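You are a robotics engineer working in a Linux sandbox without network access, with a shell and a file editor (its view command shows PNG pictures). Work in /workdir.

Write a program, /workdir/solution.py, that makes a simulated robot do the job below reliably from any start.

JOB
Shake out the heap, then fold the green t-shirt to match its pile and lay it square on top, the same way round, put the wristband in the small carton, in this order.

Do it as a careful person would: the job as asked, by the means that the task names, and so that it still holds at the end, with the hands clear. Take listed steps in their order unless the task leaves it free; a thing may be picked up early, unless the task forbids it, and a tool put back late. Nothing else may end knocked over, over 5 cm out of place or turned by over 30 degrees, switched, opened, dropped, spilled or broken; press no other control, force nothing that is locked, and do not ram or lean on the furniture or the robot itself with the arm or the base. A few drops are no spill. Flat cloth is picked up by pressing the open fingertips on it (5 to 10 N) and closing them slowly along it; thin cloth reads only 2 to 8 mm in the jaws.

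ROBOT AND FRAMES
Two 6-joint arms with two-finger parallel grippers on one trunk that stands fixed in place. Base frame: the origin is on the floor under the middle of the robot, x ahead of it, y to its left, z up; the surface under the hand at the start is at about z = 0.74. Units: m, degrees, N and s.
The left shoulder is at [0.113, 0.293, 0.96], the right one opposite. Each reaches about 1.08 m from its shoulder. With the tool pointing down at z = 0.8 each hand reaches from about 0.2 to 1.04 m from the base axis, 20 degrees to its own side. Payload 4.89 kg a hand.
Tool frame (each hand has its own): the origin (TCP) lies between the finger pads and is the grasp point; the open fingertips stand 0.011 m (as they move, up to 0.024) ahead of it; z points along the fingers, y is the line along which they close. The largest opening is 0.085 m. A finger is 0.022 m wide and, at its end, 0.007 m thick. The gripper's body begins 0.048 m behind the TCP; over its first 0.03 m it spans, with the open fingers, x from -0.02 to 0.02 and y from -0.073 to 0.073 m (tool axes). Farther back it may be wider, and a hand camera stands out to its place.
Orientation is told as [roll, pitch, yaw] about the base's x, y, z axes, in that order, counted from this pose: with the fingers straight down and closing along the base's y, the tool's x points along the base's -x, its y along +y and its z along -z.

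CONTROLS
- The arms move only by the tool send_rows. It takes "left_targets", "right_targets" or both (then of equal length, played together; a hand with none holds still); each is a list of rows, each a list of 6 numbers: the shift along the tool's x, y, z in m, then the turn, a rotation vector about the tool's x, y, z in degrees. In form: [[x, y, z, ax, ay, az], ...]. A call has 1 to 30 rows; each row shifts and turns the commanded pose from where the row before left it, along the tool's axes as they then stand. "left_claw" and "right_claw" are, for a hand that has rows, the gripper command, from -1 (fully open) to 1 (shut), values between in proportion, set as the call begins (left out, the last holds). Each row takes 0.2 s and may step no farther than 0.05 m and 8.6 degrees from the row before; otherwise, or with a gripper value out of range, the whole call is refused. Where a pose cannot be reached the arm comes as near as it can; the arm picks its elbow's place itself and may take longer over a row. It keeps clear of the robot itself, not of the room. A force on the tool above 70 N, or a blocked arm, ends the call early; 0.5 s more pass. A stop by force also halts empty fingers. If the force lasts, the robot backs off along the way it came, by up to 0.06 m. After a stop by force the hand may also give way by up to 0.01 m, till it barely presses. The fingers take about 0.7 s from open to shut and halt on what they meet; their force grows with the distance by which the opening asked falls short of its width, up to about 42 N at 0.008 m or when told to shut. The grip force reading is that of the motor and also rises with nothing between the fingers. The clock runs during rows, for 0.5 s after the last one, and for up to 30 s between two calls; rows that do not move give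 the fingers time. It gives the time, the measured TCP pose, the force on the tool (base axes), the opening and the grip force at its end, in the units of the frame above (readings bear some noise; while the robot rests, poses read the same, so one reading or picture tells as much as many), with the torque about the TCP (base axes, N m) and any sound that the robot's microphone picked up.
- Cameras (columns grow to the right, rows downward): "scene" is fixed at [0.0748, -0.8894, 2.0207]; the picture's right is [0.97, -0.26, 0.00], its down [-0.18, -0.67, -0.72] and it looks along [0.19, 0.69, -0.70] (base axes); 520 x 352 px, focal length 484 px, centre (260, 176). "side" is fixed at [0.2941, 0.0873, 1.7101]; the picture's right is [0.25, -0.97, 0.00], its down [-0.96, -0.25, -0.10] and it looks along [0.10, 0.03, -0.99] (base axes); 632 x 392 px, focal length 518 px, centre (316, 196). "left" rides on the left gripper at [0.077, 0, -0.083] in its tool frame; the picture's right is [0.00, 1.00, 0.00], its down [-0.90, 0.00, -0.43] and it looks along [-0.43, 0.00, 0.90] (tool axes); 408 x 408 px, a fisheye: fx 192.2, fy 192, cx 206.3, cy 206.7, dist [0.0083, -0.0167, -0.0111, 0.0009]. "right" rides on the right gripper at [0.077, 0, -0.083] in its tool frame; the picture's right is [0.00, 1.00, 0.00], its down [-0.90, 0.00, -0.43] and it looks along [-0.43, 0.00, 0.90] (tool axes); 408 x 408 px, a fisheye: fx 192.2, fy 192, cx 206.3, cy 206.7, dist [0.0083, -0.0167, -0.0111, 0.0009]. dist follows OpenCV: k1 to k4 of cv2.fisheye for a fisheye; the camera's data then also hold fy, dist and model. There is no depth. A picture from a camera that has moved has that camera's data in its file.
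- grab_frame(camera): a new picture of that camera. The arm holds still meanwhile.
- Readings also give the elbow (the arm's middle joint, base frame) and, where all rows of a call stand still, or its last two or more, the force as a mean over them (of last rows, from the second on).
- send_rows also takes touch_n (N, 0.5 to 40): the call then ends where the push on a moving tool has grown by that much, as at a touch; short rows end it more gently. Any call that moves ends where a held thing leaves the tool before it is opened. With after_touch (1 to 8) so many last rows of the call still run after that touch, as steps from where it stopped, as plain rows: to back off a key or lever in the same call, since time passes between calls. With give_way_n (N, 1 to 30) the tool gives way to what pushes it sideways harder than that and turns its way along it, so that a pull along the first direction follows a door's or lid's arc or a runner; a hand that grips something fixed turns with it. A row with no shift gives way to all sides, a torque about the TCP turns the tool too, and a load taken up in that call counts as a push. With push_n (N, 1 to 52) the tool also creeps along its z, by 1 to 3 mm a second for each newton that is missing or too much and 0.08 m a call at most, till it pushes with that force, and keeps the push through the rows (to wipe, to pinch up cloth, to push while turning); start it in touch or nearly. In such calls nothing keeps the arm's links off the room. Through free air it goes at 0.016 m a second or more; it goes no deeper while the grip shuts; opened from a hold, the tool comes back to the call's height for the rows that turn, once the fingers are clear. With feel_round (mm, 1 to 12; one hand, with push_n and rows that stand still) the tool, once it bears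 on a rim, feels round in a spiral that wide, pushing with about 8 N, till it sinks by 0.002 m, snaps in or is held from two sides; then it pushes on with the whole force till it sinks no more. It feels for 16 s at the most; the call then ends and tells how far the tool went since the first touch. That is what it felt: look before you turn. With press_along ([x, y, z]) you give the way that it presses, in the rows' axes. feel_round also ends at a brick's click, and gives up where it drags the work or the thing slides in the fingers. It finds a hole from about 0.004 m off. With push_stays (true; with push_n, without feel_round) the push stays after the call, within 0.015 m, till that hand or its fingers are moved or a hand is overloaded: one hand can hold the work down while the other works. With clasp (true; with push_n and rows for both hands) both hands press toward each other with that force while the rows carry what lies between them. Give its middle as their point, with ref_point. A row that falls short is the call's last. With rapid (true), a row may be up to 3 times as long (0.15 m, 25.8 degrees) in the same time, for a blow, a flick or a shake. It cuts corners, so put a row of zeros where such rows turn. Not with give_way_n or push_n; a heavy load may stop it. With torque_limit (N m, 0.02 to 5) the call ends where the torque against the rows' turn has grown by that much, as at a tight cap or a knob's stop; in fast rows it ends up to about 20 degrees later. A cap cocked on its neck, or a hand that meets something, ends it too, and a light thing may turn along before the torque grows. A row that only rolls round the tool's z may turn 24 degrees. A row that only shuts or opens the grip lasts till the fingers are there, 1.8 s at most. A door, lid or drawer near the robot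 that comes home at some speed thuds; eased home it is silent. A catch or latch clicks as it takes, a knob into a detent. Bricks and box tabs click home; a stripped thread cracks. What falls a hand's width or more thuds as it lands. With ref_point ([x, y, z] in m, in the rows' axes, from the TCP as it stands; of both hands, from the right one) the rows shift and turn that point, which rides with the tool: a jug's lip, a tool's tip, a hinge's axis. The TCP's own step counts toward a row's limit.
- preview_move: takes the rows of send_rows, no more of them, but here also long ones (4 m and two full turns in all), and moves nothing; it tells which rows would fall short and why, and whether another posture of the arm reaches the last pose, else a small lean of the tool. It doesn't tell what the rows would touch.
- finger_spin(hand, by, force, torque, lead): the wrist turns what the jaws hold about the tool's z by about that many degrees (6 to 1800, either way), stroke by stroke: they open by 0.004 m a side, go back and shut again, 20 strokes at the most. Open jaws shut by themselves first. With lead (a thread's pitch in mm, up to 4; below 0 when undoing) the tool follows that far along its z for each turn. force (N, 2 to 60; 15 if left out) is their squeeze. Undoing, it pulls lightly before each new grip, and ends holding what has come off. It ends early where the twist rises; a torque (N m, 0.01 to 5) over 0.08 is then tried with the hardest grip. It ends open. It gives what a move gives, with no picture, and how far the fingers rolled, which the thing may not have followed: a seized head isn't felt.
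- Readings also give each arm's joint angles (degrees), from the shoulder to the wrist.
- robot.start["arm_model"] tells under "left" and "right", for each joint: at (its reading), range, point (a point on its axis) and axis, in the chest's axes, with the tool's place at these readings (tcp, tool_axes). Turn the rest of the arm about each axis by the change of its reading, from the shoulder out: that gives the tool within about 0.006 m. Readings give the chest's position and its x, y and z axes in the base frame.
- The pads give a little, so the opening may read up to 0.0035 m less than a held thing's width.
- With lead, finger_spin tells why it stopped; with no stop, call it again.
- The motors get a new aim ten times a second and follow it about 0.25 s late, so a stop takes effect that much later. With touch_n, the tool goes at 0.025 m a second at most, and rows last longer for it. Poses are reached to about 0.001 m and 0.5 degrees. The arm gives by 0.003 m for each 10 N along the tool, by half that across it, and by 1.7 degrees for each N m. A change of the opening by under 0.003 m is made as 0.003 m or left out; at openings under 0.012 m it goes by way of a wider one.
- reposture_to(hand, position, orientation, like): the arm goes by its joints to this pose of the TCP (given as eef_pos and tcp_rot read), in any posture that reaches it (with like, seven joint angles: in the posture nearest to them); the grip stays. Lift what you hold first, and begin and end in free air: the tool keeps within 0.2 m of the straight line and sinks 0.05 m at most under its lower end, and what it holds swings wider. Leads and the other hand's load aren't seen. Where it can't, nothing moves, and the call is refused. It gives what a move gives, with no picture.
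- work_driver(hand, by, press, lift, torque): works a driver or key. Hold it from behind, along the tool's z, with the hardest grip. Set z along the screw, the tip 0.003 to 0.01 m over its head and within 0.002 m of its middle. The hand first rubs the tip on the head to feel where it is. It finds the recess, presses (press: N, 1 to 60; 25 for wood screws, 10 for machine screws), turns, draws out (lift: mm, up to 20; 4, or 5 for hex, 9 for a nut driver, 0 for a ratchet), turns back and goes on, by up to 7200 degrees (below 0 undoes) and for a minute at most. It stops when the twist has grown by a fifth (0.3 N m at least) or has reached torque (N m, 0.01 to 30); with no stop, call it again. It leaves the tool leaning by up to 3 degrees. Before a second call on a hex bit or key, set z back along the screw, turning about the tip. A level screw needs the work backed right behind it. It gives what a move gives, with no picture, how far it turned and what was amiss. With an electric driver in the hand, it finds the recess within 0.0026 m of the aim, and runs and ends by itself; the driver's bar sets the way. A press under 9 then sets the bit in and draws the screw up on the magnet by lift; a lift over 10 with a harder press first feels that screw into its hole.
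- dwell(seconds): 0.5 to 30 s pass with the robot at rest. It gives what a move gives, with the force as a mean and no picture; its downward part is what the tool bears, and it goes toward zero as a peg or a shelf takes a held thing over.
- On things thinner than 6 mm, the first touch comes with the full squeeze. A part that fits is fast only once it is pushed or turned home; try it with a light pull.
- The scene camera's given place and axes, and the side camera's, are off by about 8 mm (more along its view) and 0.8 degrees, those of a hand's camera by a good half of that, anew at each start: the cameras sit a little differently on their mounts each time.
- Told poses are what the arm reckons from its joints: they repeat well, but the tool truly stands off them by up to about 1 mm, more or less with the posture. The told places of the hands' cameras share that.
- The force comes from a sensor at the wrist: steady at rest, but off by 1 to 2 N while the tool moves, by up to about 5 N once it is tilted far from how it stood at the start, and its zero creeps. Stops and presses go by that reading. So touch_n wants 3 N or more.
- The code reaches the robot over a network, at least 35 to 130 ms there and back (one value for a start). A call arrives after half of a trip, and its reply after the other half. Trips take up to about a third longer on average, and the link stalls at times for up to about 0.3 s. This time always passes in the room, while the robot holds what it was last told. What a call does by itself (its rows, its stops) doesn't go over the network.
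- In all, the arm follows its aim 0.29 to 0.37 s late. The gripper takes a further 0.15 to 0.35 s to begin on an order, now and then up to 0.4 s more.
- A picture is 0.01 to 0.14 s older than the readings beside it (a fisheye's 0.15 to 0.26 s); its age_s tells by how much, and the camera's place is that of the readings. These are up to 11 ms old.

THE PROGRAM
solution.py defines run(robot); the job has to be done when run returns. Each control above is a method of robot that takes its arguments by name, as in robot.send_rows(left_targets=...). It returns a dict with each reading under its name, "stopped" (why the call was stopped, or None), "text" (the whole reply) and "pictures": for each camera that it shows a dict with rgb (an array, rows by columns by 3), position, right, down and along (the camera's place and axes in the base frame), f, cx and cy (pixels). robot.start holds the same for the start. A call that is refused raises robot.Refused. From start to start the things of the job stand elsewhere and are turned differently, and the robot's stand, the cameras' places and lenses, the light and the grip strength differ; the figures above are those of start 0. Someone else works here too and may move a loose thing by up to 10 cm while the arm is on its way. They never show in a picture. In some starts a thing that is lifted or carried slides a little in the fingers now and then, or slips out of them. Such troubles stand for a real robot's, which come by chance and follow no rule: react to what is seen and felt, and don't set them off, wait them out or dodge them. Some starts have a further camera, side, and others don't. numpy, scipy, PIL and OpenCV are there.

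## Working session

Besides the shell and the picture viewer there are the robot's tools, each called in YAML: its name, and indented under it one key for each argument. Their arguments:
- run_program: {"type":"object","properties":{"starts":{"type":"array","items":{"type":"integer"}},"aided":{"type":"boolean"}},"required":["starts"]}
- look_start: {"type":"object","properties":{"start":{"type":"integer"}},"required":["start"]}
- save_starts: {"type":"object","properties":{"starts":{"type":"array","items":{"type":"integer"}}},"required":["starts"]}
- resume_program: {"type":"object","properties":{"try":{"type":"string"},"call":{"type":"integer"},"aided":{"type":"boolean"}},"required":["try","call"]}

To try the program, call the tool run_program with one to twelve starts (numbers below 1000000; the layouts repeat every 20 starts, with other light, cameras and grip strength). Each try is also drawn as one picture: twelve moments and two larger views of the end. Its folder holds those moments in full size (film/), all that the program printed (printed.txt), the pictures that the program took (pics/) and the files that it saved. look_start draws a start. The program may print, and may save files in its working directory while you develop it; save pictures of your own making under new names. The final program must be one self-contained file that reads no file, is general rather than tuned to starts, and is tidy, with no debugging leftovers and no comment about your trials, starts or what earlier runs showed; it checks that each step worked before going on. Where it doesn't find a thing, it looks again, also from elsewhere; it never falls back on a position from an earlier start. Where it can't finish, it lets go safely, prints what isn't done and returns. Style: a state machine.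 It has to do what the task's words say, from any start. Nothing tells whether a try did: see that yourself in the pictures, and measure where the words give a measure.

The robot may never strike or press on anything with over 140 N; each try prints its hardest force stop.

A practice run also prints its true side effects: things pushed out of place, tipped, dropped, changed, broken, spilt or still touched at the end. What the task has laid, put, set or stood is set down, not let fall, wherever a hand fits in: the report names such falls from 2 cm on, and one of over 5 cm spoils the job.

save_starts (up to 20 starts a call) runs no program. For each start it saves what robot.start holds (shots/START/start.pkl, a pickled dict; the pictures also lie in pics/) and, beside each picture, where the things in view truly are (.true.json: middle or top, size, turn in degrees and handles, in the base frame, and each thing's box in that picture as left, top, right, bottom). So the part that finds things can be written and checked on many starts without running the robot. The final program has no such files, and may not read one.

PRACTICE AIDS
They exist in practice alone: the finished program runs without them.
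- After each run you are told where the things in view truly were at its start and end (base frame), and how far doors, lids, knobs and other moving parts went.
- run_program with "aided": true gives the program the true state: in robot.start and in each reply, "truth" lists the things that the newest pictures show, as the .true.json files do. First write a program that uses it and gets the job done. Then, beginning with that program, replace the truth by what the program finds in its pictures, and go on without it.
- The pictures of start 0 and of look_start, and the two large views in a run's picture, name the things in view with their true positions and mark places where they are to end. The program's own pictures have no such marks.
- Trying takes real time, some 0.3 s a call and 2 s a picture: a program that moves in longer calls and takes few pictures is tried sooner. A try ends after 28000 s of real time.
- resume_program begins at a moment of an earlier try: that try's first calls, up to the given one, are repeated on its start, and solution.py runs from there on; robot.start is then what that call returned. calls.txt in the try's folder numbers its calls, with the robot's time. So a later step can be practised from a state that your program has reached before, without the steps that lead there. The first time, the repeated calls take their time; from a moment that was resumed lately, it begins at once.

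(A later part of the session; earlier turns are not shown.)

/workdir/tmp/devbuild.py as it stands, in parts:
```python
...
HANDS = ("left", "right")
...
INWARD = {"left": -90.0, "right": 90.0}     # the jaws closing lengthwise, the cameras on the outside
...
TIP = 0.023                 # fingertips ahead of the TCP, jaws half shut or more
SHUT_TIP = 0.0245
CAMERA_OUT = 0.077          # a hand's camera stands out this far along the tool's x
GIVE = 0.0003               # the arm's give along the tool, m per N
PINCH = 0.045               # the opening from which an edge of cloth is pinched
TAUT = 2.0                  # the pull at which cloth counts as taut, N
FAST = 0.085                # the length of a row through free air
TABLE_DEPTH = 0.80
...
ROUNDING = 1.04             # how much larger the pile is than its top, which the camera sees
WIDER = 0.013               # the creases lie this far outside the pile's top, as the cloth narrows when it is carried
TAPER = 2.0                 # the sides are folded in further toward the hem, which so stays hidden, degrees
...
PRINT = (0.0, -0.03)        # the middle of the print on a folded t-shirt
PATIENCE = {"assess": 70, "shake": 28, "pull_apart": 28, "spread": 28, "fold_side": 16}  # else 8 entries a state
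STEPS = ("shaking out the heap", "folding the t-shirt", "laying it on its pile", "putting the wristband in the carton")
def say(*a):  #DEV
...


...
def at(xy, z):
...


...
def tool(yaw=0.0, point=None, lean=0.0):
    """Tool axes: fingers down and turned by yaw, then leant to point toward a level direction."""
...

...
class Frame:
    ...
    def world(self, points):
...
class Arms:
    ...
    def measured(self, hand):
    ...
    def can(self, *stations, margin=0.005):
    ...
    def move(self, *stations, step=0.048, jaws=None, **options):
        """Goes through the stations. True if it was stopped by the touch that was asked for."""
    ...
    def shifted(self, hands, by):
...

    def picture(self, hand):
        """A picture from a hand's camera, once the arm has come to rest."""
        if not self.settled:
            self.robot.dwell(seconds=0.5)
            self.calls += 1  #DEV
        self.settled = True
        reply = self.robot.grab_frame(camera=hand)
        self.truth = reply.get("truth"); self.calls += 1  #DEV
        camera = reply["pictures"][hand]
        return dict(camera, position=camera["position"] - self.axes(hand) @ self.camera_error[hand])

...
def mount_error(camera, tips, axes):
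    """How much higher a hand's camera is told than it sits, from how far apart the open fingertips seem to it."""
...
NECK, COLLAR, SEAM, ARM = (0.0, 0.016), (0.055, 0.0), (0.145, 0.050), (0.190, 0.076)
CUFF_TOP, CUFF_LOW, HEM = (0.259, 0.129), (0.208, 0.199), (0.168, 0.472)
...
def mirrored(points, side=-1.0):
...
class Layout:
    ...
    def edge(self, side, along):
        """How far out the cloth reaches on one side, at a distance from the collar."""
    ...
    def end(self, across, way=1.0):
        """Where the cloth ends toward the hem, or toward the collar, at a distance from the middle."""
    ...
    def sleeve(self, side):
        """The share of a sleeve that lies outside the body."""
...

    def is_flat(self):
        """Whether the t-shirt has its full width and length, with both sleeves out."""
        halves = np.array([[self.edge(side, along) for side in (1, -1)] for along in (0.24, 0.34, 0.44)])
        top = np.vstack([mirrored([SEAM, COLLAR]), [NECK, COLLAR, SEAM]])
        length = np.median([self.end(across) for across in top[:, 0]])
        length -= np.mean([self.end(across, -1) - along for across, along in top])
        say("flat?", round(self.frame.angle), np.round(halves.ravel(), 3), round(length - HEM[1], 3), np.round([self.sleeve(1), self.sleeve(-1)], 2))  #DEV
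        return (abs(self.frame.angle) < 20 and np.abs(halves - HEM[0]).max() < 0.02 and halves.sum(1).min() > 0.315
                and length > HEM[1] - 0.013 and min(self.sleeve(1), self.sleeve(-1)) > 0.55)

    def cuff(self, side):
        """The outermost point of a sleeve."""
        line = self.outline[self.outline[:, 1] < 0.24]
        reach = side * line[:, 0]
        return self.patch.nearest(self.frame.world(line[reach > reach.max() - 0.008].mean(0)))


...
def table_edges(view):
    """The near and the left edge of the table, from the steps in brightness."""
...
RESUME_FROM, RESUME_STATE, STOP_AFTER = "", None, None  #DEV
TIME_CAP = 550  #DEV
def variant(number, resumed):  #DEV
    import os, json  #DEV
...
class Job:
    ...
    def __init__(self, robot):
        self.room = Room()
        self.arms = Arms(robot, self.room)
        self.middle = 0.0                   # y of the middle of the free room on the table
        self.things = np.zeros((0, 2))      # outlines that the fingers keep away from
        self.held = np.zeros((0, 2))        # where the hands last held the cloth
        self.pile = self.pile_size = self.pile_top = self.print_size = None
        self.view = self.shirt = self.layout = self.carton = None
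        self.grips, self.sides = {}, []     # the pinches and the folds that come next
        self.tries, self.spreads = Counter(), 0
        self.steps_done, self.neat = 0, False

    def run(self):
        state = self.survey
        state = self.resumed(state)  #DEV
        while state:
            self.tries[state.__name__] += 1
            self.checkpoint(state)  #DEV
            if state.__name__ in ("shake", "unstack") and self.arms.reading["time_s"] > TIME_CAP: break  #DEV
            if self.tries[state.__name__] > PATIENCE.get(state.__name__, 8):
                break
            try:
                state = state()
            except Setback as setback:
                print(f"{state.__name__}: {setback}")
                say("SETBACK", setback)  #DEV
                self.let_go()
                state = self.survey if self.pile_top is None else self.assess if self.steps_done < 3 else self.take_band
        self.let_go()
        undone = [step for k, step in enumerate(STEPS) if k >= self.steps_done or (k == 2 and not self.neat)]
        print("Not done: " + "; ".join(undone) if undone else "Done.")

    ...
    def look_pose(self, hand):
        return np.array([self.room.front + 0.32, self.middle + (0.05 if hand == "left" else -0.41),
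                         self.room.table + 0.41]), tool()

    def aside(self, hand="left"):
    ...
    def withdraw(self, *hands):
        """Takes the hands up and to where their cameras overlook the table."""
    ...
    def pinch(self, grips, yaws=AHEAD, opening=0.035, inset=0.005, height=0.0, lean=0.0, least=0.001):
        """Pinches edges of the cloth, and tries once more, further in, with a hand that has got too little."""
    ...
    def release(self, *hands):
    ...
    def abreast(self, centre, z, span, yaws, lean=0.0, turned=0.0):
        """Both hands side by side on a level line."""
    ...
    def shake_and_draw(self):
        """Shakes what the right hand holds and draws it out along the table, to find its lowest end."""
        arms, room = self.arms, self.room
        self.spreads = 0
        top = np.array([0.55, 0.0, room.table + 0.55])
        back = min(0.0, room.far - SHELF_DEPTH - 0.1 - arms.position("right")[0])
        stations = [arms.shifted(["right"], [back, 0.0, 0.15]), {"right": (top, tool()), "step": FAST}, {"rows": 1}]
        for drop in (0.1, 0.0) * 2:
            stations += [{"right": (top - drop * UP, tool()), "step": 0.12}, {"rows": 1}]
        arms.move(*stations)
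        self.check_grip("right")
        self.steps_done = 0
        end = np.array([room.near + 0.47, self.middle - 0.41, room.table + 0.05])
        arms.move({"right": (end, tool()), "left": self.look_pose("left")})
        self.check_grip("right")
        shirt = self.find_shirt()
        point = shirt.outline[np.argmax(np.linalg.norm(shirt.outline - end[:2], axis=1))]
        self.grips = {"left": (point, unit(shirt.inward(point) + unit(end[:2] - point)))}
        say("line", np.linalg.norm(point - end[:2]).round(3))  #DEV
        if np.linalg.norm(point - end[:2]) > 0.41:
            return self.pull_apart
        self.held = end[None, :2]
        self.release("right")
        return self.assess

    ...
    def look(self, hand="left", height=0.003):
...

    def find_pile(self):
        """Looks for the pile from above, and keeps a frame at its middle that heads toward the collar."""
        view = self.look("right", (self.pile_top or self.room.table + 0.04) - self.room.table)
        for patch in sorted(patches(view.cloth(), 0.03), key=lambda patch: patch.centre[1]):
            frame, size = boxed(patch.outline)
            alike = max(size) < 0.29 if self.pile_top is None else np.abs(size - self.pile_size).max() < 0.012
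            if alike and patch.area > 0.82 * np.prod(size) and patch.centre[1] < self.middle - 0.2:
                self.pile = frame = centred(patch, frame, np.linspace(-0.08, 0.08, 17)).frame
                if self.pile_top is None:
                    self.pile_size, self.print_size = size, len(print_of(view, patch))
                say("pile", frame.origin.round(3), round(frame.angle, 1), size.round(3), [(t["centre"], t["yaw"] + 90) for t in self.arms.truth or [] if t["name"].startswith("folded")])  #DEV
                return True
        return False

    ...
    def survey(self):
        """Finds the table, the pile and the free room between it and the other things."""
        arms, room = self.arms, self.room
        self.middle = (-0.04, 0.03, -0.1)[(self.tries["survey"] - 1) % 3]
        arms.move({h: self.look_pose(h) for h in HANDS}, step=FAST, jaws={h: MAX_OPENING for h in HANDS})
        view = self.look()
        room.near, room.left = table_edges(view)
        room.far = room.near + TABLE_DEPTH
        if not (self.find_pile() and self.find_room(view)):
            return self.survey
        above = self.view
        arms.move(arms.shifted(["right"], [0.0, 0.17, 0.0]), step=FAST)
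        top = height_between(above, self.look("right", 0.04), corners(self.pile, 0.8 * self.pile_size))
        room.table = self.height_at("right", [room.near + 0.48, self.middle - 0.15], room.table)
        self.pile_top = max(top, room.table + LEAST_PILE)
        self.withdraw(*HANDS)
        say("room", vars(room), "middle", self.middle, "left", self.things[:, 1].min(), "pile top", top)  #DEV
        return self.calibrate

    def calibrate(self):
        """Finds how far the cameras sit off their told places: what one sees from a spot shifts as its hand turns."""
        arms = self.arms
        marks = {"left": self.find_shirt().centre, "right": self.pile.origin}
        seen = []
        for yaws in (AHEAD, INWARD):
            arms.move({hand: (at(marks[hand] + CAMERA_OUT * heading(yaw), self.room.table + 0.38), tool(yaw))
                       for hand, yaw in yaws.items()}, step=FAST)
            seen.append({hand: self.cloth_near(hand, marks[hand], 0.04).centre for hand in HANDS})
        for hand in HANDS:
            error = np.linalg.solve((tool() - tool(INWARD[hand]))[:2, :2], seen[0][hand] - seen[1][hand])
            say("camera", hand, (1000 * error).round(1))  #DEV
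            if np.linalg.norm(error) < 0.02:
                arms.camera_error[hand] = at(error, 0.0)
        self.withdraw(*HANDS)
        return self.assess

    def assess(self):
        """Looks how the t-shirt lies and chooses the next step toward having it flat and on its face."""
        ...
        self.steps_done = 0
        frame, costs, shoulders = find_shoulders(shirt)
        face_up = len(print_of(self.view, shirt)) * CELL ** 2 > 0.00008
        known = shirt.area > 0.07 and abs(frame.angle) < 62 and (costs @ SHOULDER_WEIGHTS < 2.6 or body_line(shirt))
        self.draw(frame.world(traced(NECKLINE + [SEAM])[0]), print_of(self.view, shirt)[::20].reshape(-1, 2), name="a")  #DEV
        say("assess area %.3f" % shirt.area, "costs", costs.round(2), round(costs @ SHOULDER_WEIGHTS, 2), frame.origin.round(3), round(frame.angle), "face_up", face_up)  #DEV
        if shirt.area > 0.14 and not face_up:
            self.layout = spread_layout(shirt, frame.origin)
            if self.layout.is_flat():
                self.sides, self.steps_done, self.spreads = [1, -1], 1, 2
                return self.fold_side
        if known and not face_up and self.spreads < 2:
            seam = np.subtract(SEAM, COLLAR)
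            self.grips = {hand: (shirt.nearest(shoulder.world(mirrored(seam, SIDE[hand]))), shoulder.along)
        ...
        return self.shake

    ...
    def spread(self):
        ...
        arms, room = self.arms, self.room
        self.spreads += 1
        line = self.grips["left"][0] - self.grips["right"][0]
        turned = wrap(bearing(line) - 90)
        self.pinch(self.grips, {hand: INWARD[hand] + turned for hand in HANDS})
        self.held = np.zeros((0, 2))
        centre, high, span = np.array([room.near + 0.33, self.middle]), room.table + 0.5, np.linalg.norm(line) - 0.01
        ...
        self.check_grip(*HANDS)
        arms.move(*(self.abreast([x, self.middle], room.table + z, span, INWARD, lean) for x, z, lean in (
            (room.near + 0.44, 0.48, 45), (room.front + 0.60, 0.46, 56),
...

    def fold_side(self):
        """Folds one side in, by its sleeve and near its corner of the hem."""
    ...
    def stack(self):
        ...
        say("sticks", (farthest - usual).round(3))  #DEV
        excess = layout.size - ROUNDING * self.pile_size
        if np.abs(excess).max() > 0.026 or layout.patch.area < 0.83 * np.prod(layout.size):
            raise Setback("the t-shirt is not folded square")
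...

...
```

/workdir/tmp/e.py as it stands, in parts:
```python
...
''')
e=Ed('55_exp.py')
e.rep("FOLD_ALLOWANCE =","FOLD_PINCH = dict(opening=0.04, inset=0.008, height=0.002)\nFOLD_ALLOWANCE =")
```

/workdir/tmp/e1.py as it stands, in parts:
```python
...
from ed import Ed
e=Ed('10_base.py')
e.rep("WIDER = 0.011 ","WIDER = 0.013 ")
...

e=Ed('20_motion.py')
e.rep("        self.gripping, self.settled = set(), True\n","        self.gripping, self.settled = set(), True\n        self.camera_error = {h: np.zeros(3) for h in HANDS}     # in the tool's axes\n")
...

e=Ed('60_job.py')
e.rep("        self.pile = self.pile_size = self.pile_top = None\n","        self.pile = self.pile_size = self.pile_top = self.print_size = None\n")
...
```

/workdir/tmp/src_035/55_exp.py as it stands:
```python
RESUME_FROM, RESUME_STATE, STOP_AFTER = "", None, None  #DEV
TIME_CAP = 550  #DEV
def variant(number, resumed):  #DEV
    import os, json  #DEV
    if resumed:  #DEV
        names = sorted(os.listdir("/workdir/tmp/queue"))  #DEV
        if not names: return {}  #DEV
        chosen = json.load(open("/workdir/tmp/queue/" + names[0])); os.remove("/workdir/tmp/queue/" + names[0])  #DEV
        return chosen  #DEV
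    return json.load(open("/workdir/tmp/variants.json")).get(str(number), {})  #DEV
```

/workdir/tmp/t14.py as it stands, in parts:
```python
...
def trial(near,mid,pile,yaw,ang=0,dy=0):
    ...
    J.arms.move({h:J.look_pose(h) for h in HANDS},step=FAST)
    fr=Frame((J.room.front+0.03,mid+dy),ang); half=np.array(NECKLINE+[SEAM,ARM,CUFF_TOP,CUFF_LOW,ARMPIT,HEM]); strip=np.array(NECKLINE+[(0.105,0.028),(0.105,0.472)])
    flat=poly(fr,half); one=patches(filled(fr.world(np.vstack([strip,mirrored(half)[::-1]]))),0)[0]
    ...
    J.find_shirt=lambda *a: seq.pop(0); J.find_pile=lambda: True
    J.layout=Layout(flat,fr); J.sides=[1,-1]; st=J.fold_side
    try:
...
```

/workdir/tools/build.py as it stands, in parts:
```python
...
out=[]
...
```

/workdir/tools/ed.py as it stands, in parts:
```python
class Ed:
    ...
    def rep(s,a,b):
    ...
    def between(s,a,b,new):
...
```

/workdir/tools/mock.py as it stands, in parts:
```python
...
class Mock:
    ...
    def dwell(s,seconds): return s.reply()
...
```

```bash
cd /workdir; python - <<'E'
import sys; sys.path.insert(0,'tools')
from ed import Ed
e=Ed('10_base.py')
e.rep("SHUT_TIP = 0.0245\n","OPEN_TIP, SHUT_TIP = 0.011, 0.0245\n")
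e.rep("WIDER = 0.013 ","WIDER = 0.016 ")
e.rep("TAUT = 2.0 ","TRUST = 0.3                 # the share by which a reading at rest corrects the pose that the rows add up to\nTAUT = 2.0 ")
e.rep("WIDER = 0.016 ","TUG = 0.05                  # how far a t-shirt is drawn by its hem to smooth it\nWIDER = 0.016 ")
e.rep('"spread": 28, "fold_side": 16}  # else 8 entries a state','"spread": 28, "tug": 28, "fold_side": 16}     # else 8')
e=Ed('20_motion.py')
e.between('    def picture(self, hand):','        reply = self.robot.grab_frame','''    def settle(self):
        """Lets the arms come to rest, and draws the poses that the rows add up to toward the measured ones."""
        self.reading, self.settled = self.robot.dwell(seconds=0.5), True
        self.calls += 1  #DEV
        for hand, (position, axes) in self.pose.items():
            place, turned = self.measured(hand)
            spin = Rotation.from_matrix(axes.T @ turned).as_rotvec()
            self.pose[hand] = position + TRUST * (place - position), axes @ Rotation.from_rotvec(TRUST * spin).as_matrix()
            say("    off", hand, (1000 * (place - position)).round(1), np.degrees(spin).round(2))  #DEV

    def picture(self, hand):
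        """A picture from a hand's camera, once the arm has come to rest."""
        if not self.settled:
            self.settle()
''')
e=Ed('40_shirt.py')
e.between('    def is_flat(self):','    def cuff(','''    def is_wide(self):
        """Whether the t-shirt points away and has its full width from the chest to the hem."""
        halves = np.array([[self.edge(side, along) for side in (1, -1)] for along in (0.24, 0.34, 0.44)])
        say("flat?", round(self.frame.angle), np.round(halves.ravel(), 3), round(-self.shortfall(), 3), np.round([self.sleeve(1), self.sleeve(-1)], 2))  #DEV
        return abs(self.frame.angle) < 20 and np.abs(halves - HEM[0]).max() < 0.02 and halves.sum(1).min() > 0.315

    def shortfall(self):
        """How much of the t-shirt's length is lost in ridges or turned under."""
        top = np.vstack([mirrored([SEAM, COLLAR]), [NECK, COLLAR, SEAM]])
        hem = np.median([self.end(across) for across in top[:, 0]])
        return HEM[1] - hem + np.mean([self.end(across, -1) - along for across, along in top])

    def is_smooth(self, shortfall):
        """Whether the t-shirt has its length but for that much, and both sleeves out."""
        return self.shortfall() < shortfall and min(self.sleeve(1), self.sleeve(-1)) > 0.55

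''')
e=Ed('60_job.py')
e.rep("        self.tries, self.spreads = Counter(), 0\n","        self.tries, self.spreads, self.tugged = Counter(), 0, False\n")
e.rep('''        return np.array([self.room.front + 0.32, self.middle + (0.05 if hand == "left" else -0.41),
                         self.room.table + 0.41]), tool()
''','''        x, y = (0.32 + TUG * self.tugged, 0.05) if hand == "left" else (0.32, -0.41)
        return np.array([self.room.front + x, self.middle + y, self.room.table + 0.41]), tool()
''')
e.rep('''        self.spreads = 0
        top =''','''        self.spreads, self.tugged = 0, False
        top =''')
e.rep('''    def find_pile(self):''','''    def find_table(self):
        view, room = self.look(), self.room
        room.near, room.left = table_edges(view)
        room.far = room.near + TABLE_DEPTH
        return view

    def find_pile(self):''')
e.rep('''        view = self.look()
        room.near, room.left = table_edges(view)
        room.far = room.near + TABLE_DEPTH
        if not (self.find_pile()''','''        for hand in HANDS:
            camera = arms.picture(hand)
            position, axes = arms.measured(hand)
            error = mount_error(camera, position + OPEN_TIP * axes[:, 2], axes)
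            say("mount", hand, round(1000 * error, 1))  #DEV
            if abs(error) < 0.03:
                arms.camera_error[hand][2] -= error
        view = self.find_table()
        if not (self.find_pile()''')
e.rep('"""Finds the table, the pile and the free room between it and the other things."""','"""Finds the cameras\' heights, the table, the pile and the free room between it and the other things."""')
e.rep('''                arms.camera_error[hand] = at(error, 0.0)
        self.withdraw(*HANDS)
''','''                arms.camera_error[hand][:2] += error
        self.withdraw(*HANDS)
        self.find_table()
''')
e.rep('''            if self.layout.is_flat():
                self.sides, self.steps_done, self.spreads = [1, -1], 1, 2
                return self.fold_side
''','''            if self.layout.is_wide():
                if EXPERIMENT and not self.tugged: return self.tug  #DEV
                if EXPERIMENT: self.spreads = 0  #DEV
                else:  #DEV
                  pass  #DEV
                if self.layout.is_smooth(0.013 if self.tugged else 0.007) and not EXPERIMENT:
                    self.sides, self.steps_done, self.spreads = [1, -1], 1, 2
                    return self.fold_side
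                if not self.tugged:
                    return self.tug
''')
e.rep('''        self.spreads += 1
''','''        self.spreads, self.tugged = self.spreads + 1, False
        V = EXPERIMENT[(self.tries["spread"] + self.number) % len(EXPERIMENT)] if EXPERIMENT else {}; say("V", V)  #DEV
''')
e.rep("        self.pinch(self.grips, {hand: INWARD[hand] + turned for hand in HANDS})\n","        self.pinch(self.grips, {hand: INWARD[hand] + turned for hand in HANDS}, inset=V.get(\"inset\", 0.005))\n")
e.between("        arms.move(*(self.abreast([x, self.middle], room.table + z, span, INWARD, lean) for x, z, lean in (","    def fold_side(",'''        for short in (0.0, 0.01, 0.02, 0.04):
            laying = [self.abreast([x, self.middle], room.table + z, span, INWARD, lean) for x, z, lean in (
                (room.near + 0.44 - short, 0.48, 45), (room.front + 0.60 - short, 0.46, 56),
                *[(room.front + x, z, l) for x, z, l in V.get("end", [(0.16, 0.07, 10), (0.10, 0.033, 0)])])]
            if arms.can(*laying):
                break
        say("short", short)  #DEV
        arms.move(*laying)
        self.release(*HANDS)
        return self.assess

    def tug(self):
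        """Draws the t-shirt away by its hem, which pulls out ridges and a collar that is turned under."""
        arms, layout = self.arms, self.layout
        frame, self.tugged = layout.frame, True
        ends = frame.world([[across, layout.end(across)] for across in (0.1, -0.1)])
        self.pinch({hand: (end, -frame.along) for hand, end in zip(HANDS, ends)}, INWARD, height=0.001)
        arms.move(*(arms.shifted(HANDS, at(way * frame.along, 0.008)) for way in (0.01, TUG)), step=0.015)
        self.release(*HANDS)
        return self.assess

''')
e.rep("        excess = layout.size - ROUNDING * self.pile_size\n","        excess = layout.size - ROUNDING * self.pile_size - [WIDER / 2, 0.0]\n")
e.rep('''if state.__name__ in ("shake", "unstack") and''','''if state.__name__ in ("shake", "unstack") + ("spread",) * bool(EXPERIMENT) and''')
e=Ed('55_exp.py')
e.rep("TIME_CAP = 550  #DEV\n",'''TIME_CAP = 420  #DEV
EXPERIMENT = [{}, dict(inset=-0.002), dict(inset=0.013), dict(end=[(0.115, 0.075, 0), (0.10, 0.033, 0)]), dict(end=[(0.16, 0.07, -10), (0.10, 0.035, -25)])]  #DEV
''')
E
python tools/build.py; cp solution.py tmp/devbuild.py; grep -n "def dwell" -A3 tools/mock.py; cat tmp/dry.py
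```

```text
1429 lines
37:    def dwell(s,seconds): return s.reply()
38-    def grab_frame(s,camera):
39-        r=s.reply(); r['pictures']={camera:load(s.pics.pop(0)) if camera in s.pose else None}; return r
# kinematic dry run of shake / pull_apart / spread / unstack / band over extreme layouts
import sys,os,glob; sys.path.insert(0,'/workdir/tools')
from mock import *
globals().update(G)
os.chdir('/workdir/tmp/mock')
def job(near,mid,left=None):
    m=Mock(10,[]); m.grab_frame=lambda camera: dict(pictures={camera:None}); J=Job(m); J.draw=lambda *a,**k:None; J.arms.truth=None
    J.room.near,J.room.far,J.room.left=near,near+0.8,left or mid+0.6; J.middle=mid
    J.pile,J.pile_size,J.pile_top=Frame((near+0.19,mid-0.41),0),np.array([0.209,0.233]),0.781; J.things=np.array([[near+0.1,mid+0.3]])
    J.arms.move({h:J.look_pose(h) for h in HANDS},step=FAST); return J
def line(near,mid,L): return lambda *a: patches(filled(np.array([near+0.47,mid-0.41])+np.array([[0,0],[0.05,0.2],[0.03,L],[-0.05,0.2]])),0)[0]
for near,mid,left in ((0.23,-0.034,0.567),(0.18,-0.04,0.567),(0.285,0.07,0.66),(0.285,-0.03,0.567)):
    out=[]
    for ang in (-60,-30,0,30,60):
      for dx in (0.2,0.3,0.42):
        J=job(near,mid,left); f=Frame(np.array([J.room.front+dx,mid])-0.13*heading(ang),ang)
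        J.grips={h:(f.world(mirrored(SEAM,SIDE[h])),f.along) for h in HANDS}
        try: J.spread()
        except Setback as e: out.append(f'spread {ang} {dx}:{e}')
    for L in (0.42,0.5,0.58):
        J=job(near,mid,left); J.find_shirt=line(near,mid,L); J.grips={'right':(np.array([near+0.25,mid]),heading(30))}
        try: J.shake()()
        except Setback as e: out.append(f'pull {L}:{e}')
    for dx in (0.03,0.15,0.35,0.55):
      for dy in (-0.25,0,0.15,0.25,0.32):
        bad=[]
        for ang in range(0,180,30):
            J=job(near,mid,left); J.find_shirt=line(near,mid,0.3); J.grips={'right':(np.array([near+dx,mid+dy]),heading(ang))}
            if not J.arms.can({'left':J.aside()},*descent(J.pinch_poses(J.grips,AHEAD),0.11),margin=0.015): bad.append(f'{ang}na'); continue
            try: J.shake()
            except Setback as e: bad.append(f'{ang}:{str(e)[4:30]}')
        if bad: out.append(f'shake {dx} {dy}: {bad}')
    J=job(near,mid,left); J.find_shirt=line(near,mid,0.3); J.arms.holds=lambda h: True
    try: J.unstack()
    except Setback as e: out.append(f'un:{e}')
    print(near,mid); print('\n'.join('   '+o for o in out))
```

```bash
cd /workdir; sed -i 's/for near,mid,left in ((0.23,-0.034,0.567),(0.18,-0.04,0.567),(0.285,0.07,0.66),(0.285,-0.03,0.567)):/for near,mid,left in ((0.23,-0.034,0.54),(0.17,-0.05,0.54),(0.178,-0.055,0.53),(0.285,0.07,0.64),(0.295,-0.03,0.535)):/; s/J.draw=lambda \*a,\*\*k:None; J.arms.truth=None$/J.draw=lambda *a,**k:None; J.arms.truth=None; J.number=0/' tmp/dry.py; timeout 500 python tmp/dry.py | cut -c1-170; sed -e 's/J.layout=Layout(flat,fr); J.sides=\[1,-1\]; st=J.fold_side/J.layout=Layout(flat,fr); J.tug(); J.sides=[1,-1]; st=J.fold_side/' -e 's/J.room.front+0.03,/J.room.front+0.10,/' -e 's/^    try:$/    try:/' tmp/t14.py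 > tmp/t14b.py; python tmp/t14b.py | cut -c1-220
```

```text
0.23 -0.034
   shake 0.03 0.32: ['90na']
   shake 0.15 0.32: ['30:arms would meet', '60:arms would meet']
   shake 0.35 0.32: ['0na', '30na', '60na', '90na', '120na', '150na']
   shake 0.55 0.32: ['90:arms would meet']
   un:the cloth was missed
0.17 -0.05
   shake 0.03 0.25: ['0na', '30na', '60na', '90na', '120na', '150na']
   shake 0.03 0.32: ['0na', '30na', '60na', '90na', '120na', '150na']
   shake 0.35 0.32: ['0na', '30na', '60na', '90na', '120na', '150na']
   shake 0.55 0.32: ['90:arms would meet']
   un:the cloth was missed
0.178 -0.055
   shake 0.03 0.25: ['30na', '60na', '90na', '120na', '150na']
   shake 0.03 0.32: ['0na', '30na', '60na', '90na', '120na', '150na']
   shake 0.35 0.32: ['0na', '30na', '60na', '90na', '120na', '150na']
   shake 0.55 0.32: ['90:arms would meet']
   un:the cloth was missed
0.285 0.07
   shake 0.35 0.25: ['90na']
   shake 0.55 0.25: ['0na', "30:right hand can't reach [0.", "60:right hand can't reach [0.", '90na', '120na']
   shake 0.55 0.32: ['0na', '30na', '60na', '90na', '120na', '150na']
   un:the cloth was missed
0.295 -0.03
   shake 0.15 0.32: ['0:arms would meet', '30:arms would meet', '60:arms would meet', '90:arms would meet', '120:arms would meet']
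   shake 0.35 0.32: ['0:arms would meet', '30na', '60na', '90na', '120na', '150na']
   shake 0.55 0.25: ["0:right hand can't reach [0."]
   shake 0.55 0.32: ['0na', '90na']
   un:the cloth was missed
[np.float64(0.059)] (20, 3, [0.46, -0.08, 0.83]) 0.18 -0.04 (0.35, -0.429) 3 0 fold_side [-1]: the arms would meet ["hands ('left', 'right') 45"]
[np.float64(0.059)] (20, 3, [0.46, -0.08, 0.83]) 0.18 -0.04 (0.363, -0.447) 7 0 fold_side [-1]: the arms would meet ["hands ('left', 'right') 45"]
[np.float64(0.059)] (21, 1, [0.46, -0.05, 0.88]) 0.23 -0.045 (0.41, -0.46) 7 0 fold_side [-1]: the arms would meet ["hands ('left', 'right') 45"]
[np.float64(0.059)] (20, 3, [0.46, -0.08, 0.83]) 0.18 -0.04 (0.365, -0.44) -5 0 fold_side [-1]: the arms would meet ["hands ('left', 'right') 45"]
[np.float64(0.059)] (20, 3, [0.46, -0.08, 0.83]) 0.18 -0.04 (0.365, -0.44) 10 0 fold_side [-1]: the arms would meet ["hands ('left', 'right') 45"]
[np.float64(0.055)] (19, 3, [0.46, -0.05, 0.83]) 0.23 -0.01 (0.44, -0.42) 26 0 fold_side [-1]: the arms would meet ["hands ('left', 'right') 45"]
[np.float64(0.059)] (20, 3, [0.46, -0.08, 0.83]) 0.23 -0.04 (0.445, -0.455) -8 0 fold_side [-1]: the arms would meet ["hands ('left', 'right') 45"]
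[np.float64(0.028)] (19, 3, [0.5, -0.08, 0.83]) 0.285 -0.04 (0.475, -0.46) 0 0 fold_side [-1]: the arms would meet ["hands ('left', 'right') 45"]
[np.float64(0.028)] (19, 3, [0.5, 0.02, 0.83]) 0.285 0.055 (0.475, -0.35) 0 0 fold_side [-1]: the arms would meet ["hands ('left', 'right') 35"]
[np.float64(0.023)] (35, 4, [0.66, 0.1, 1.15]) 0.285 0.055 (0.475, -0.35) 0 5 ok ["hands ('right', 'left') 45", "hands ('right', 'left') 45", 'lean 5']
[np.float64(0.005)] (23, 4, [0.66, 0.01, 1.15]) 0.285 -0.04 (0.475, -0.46) 0 -5 fold_side []: the arms would meet ["hands ('left', 'right') 45", "hands ('right', 'left') 25"]
```

```bash
cd /workdir; ls; ls src tools; wc -l src/*
```

```text
dev
pics
runs
shots
solution.py
src
start0
tmp
tools
src:
10_base.py
15_dev.py
20_motion.py
30_vision.py
40_shirt.py
50_things.py
55_exp.py
60_job.py

tools:
build.py
cam.py
cases.py
clear.py
ed.py
folds.py
kin.py
mock.py
montage.py
q.py
strip.py
tab.py
vis.py
  115 src/10_base.py
    2 src/15_dev.py
  228 src/20_motion.py
  138 src/30_vision.py
  170 src/40_shirt.py
   64 src/50_things.py
   13 src/55_exp.py
  699 src/60_job.py
 1429 total
```

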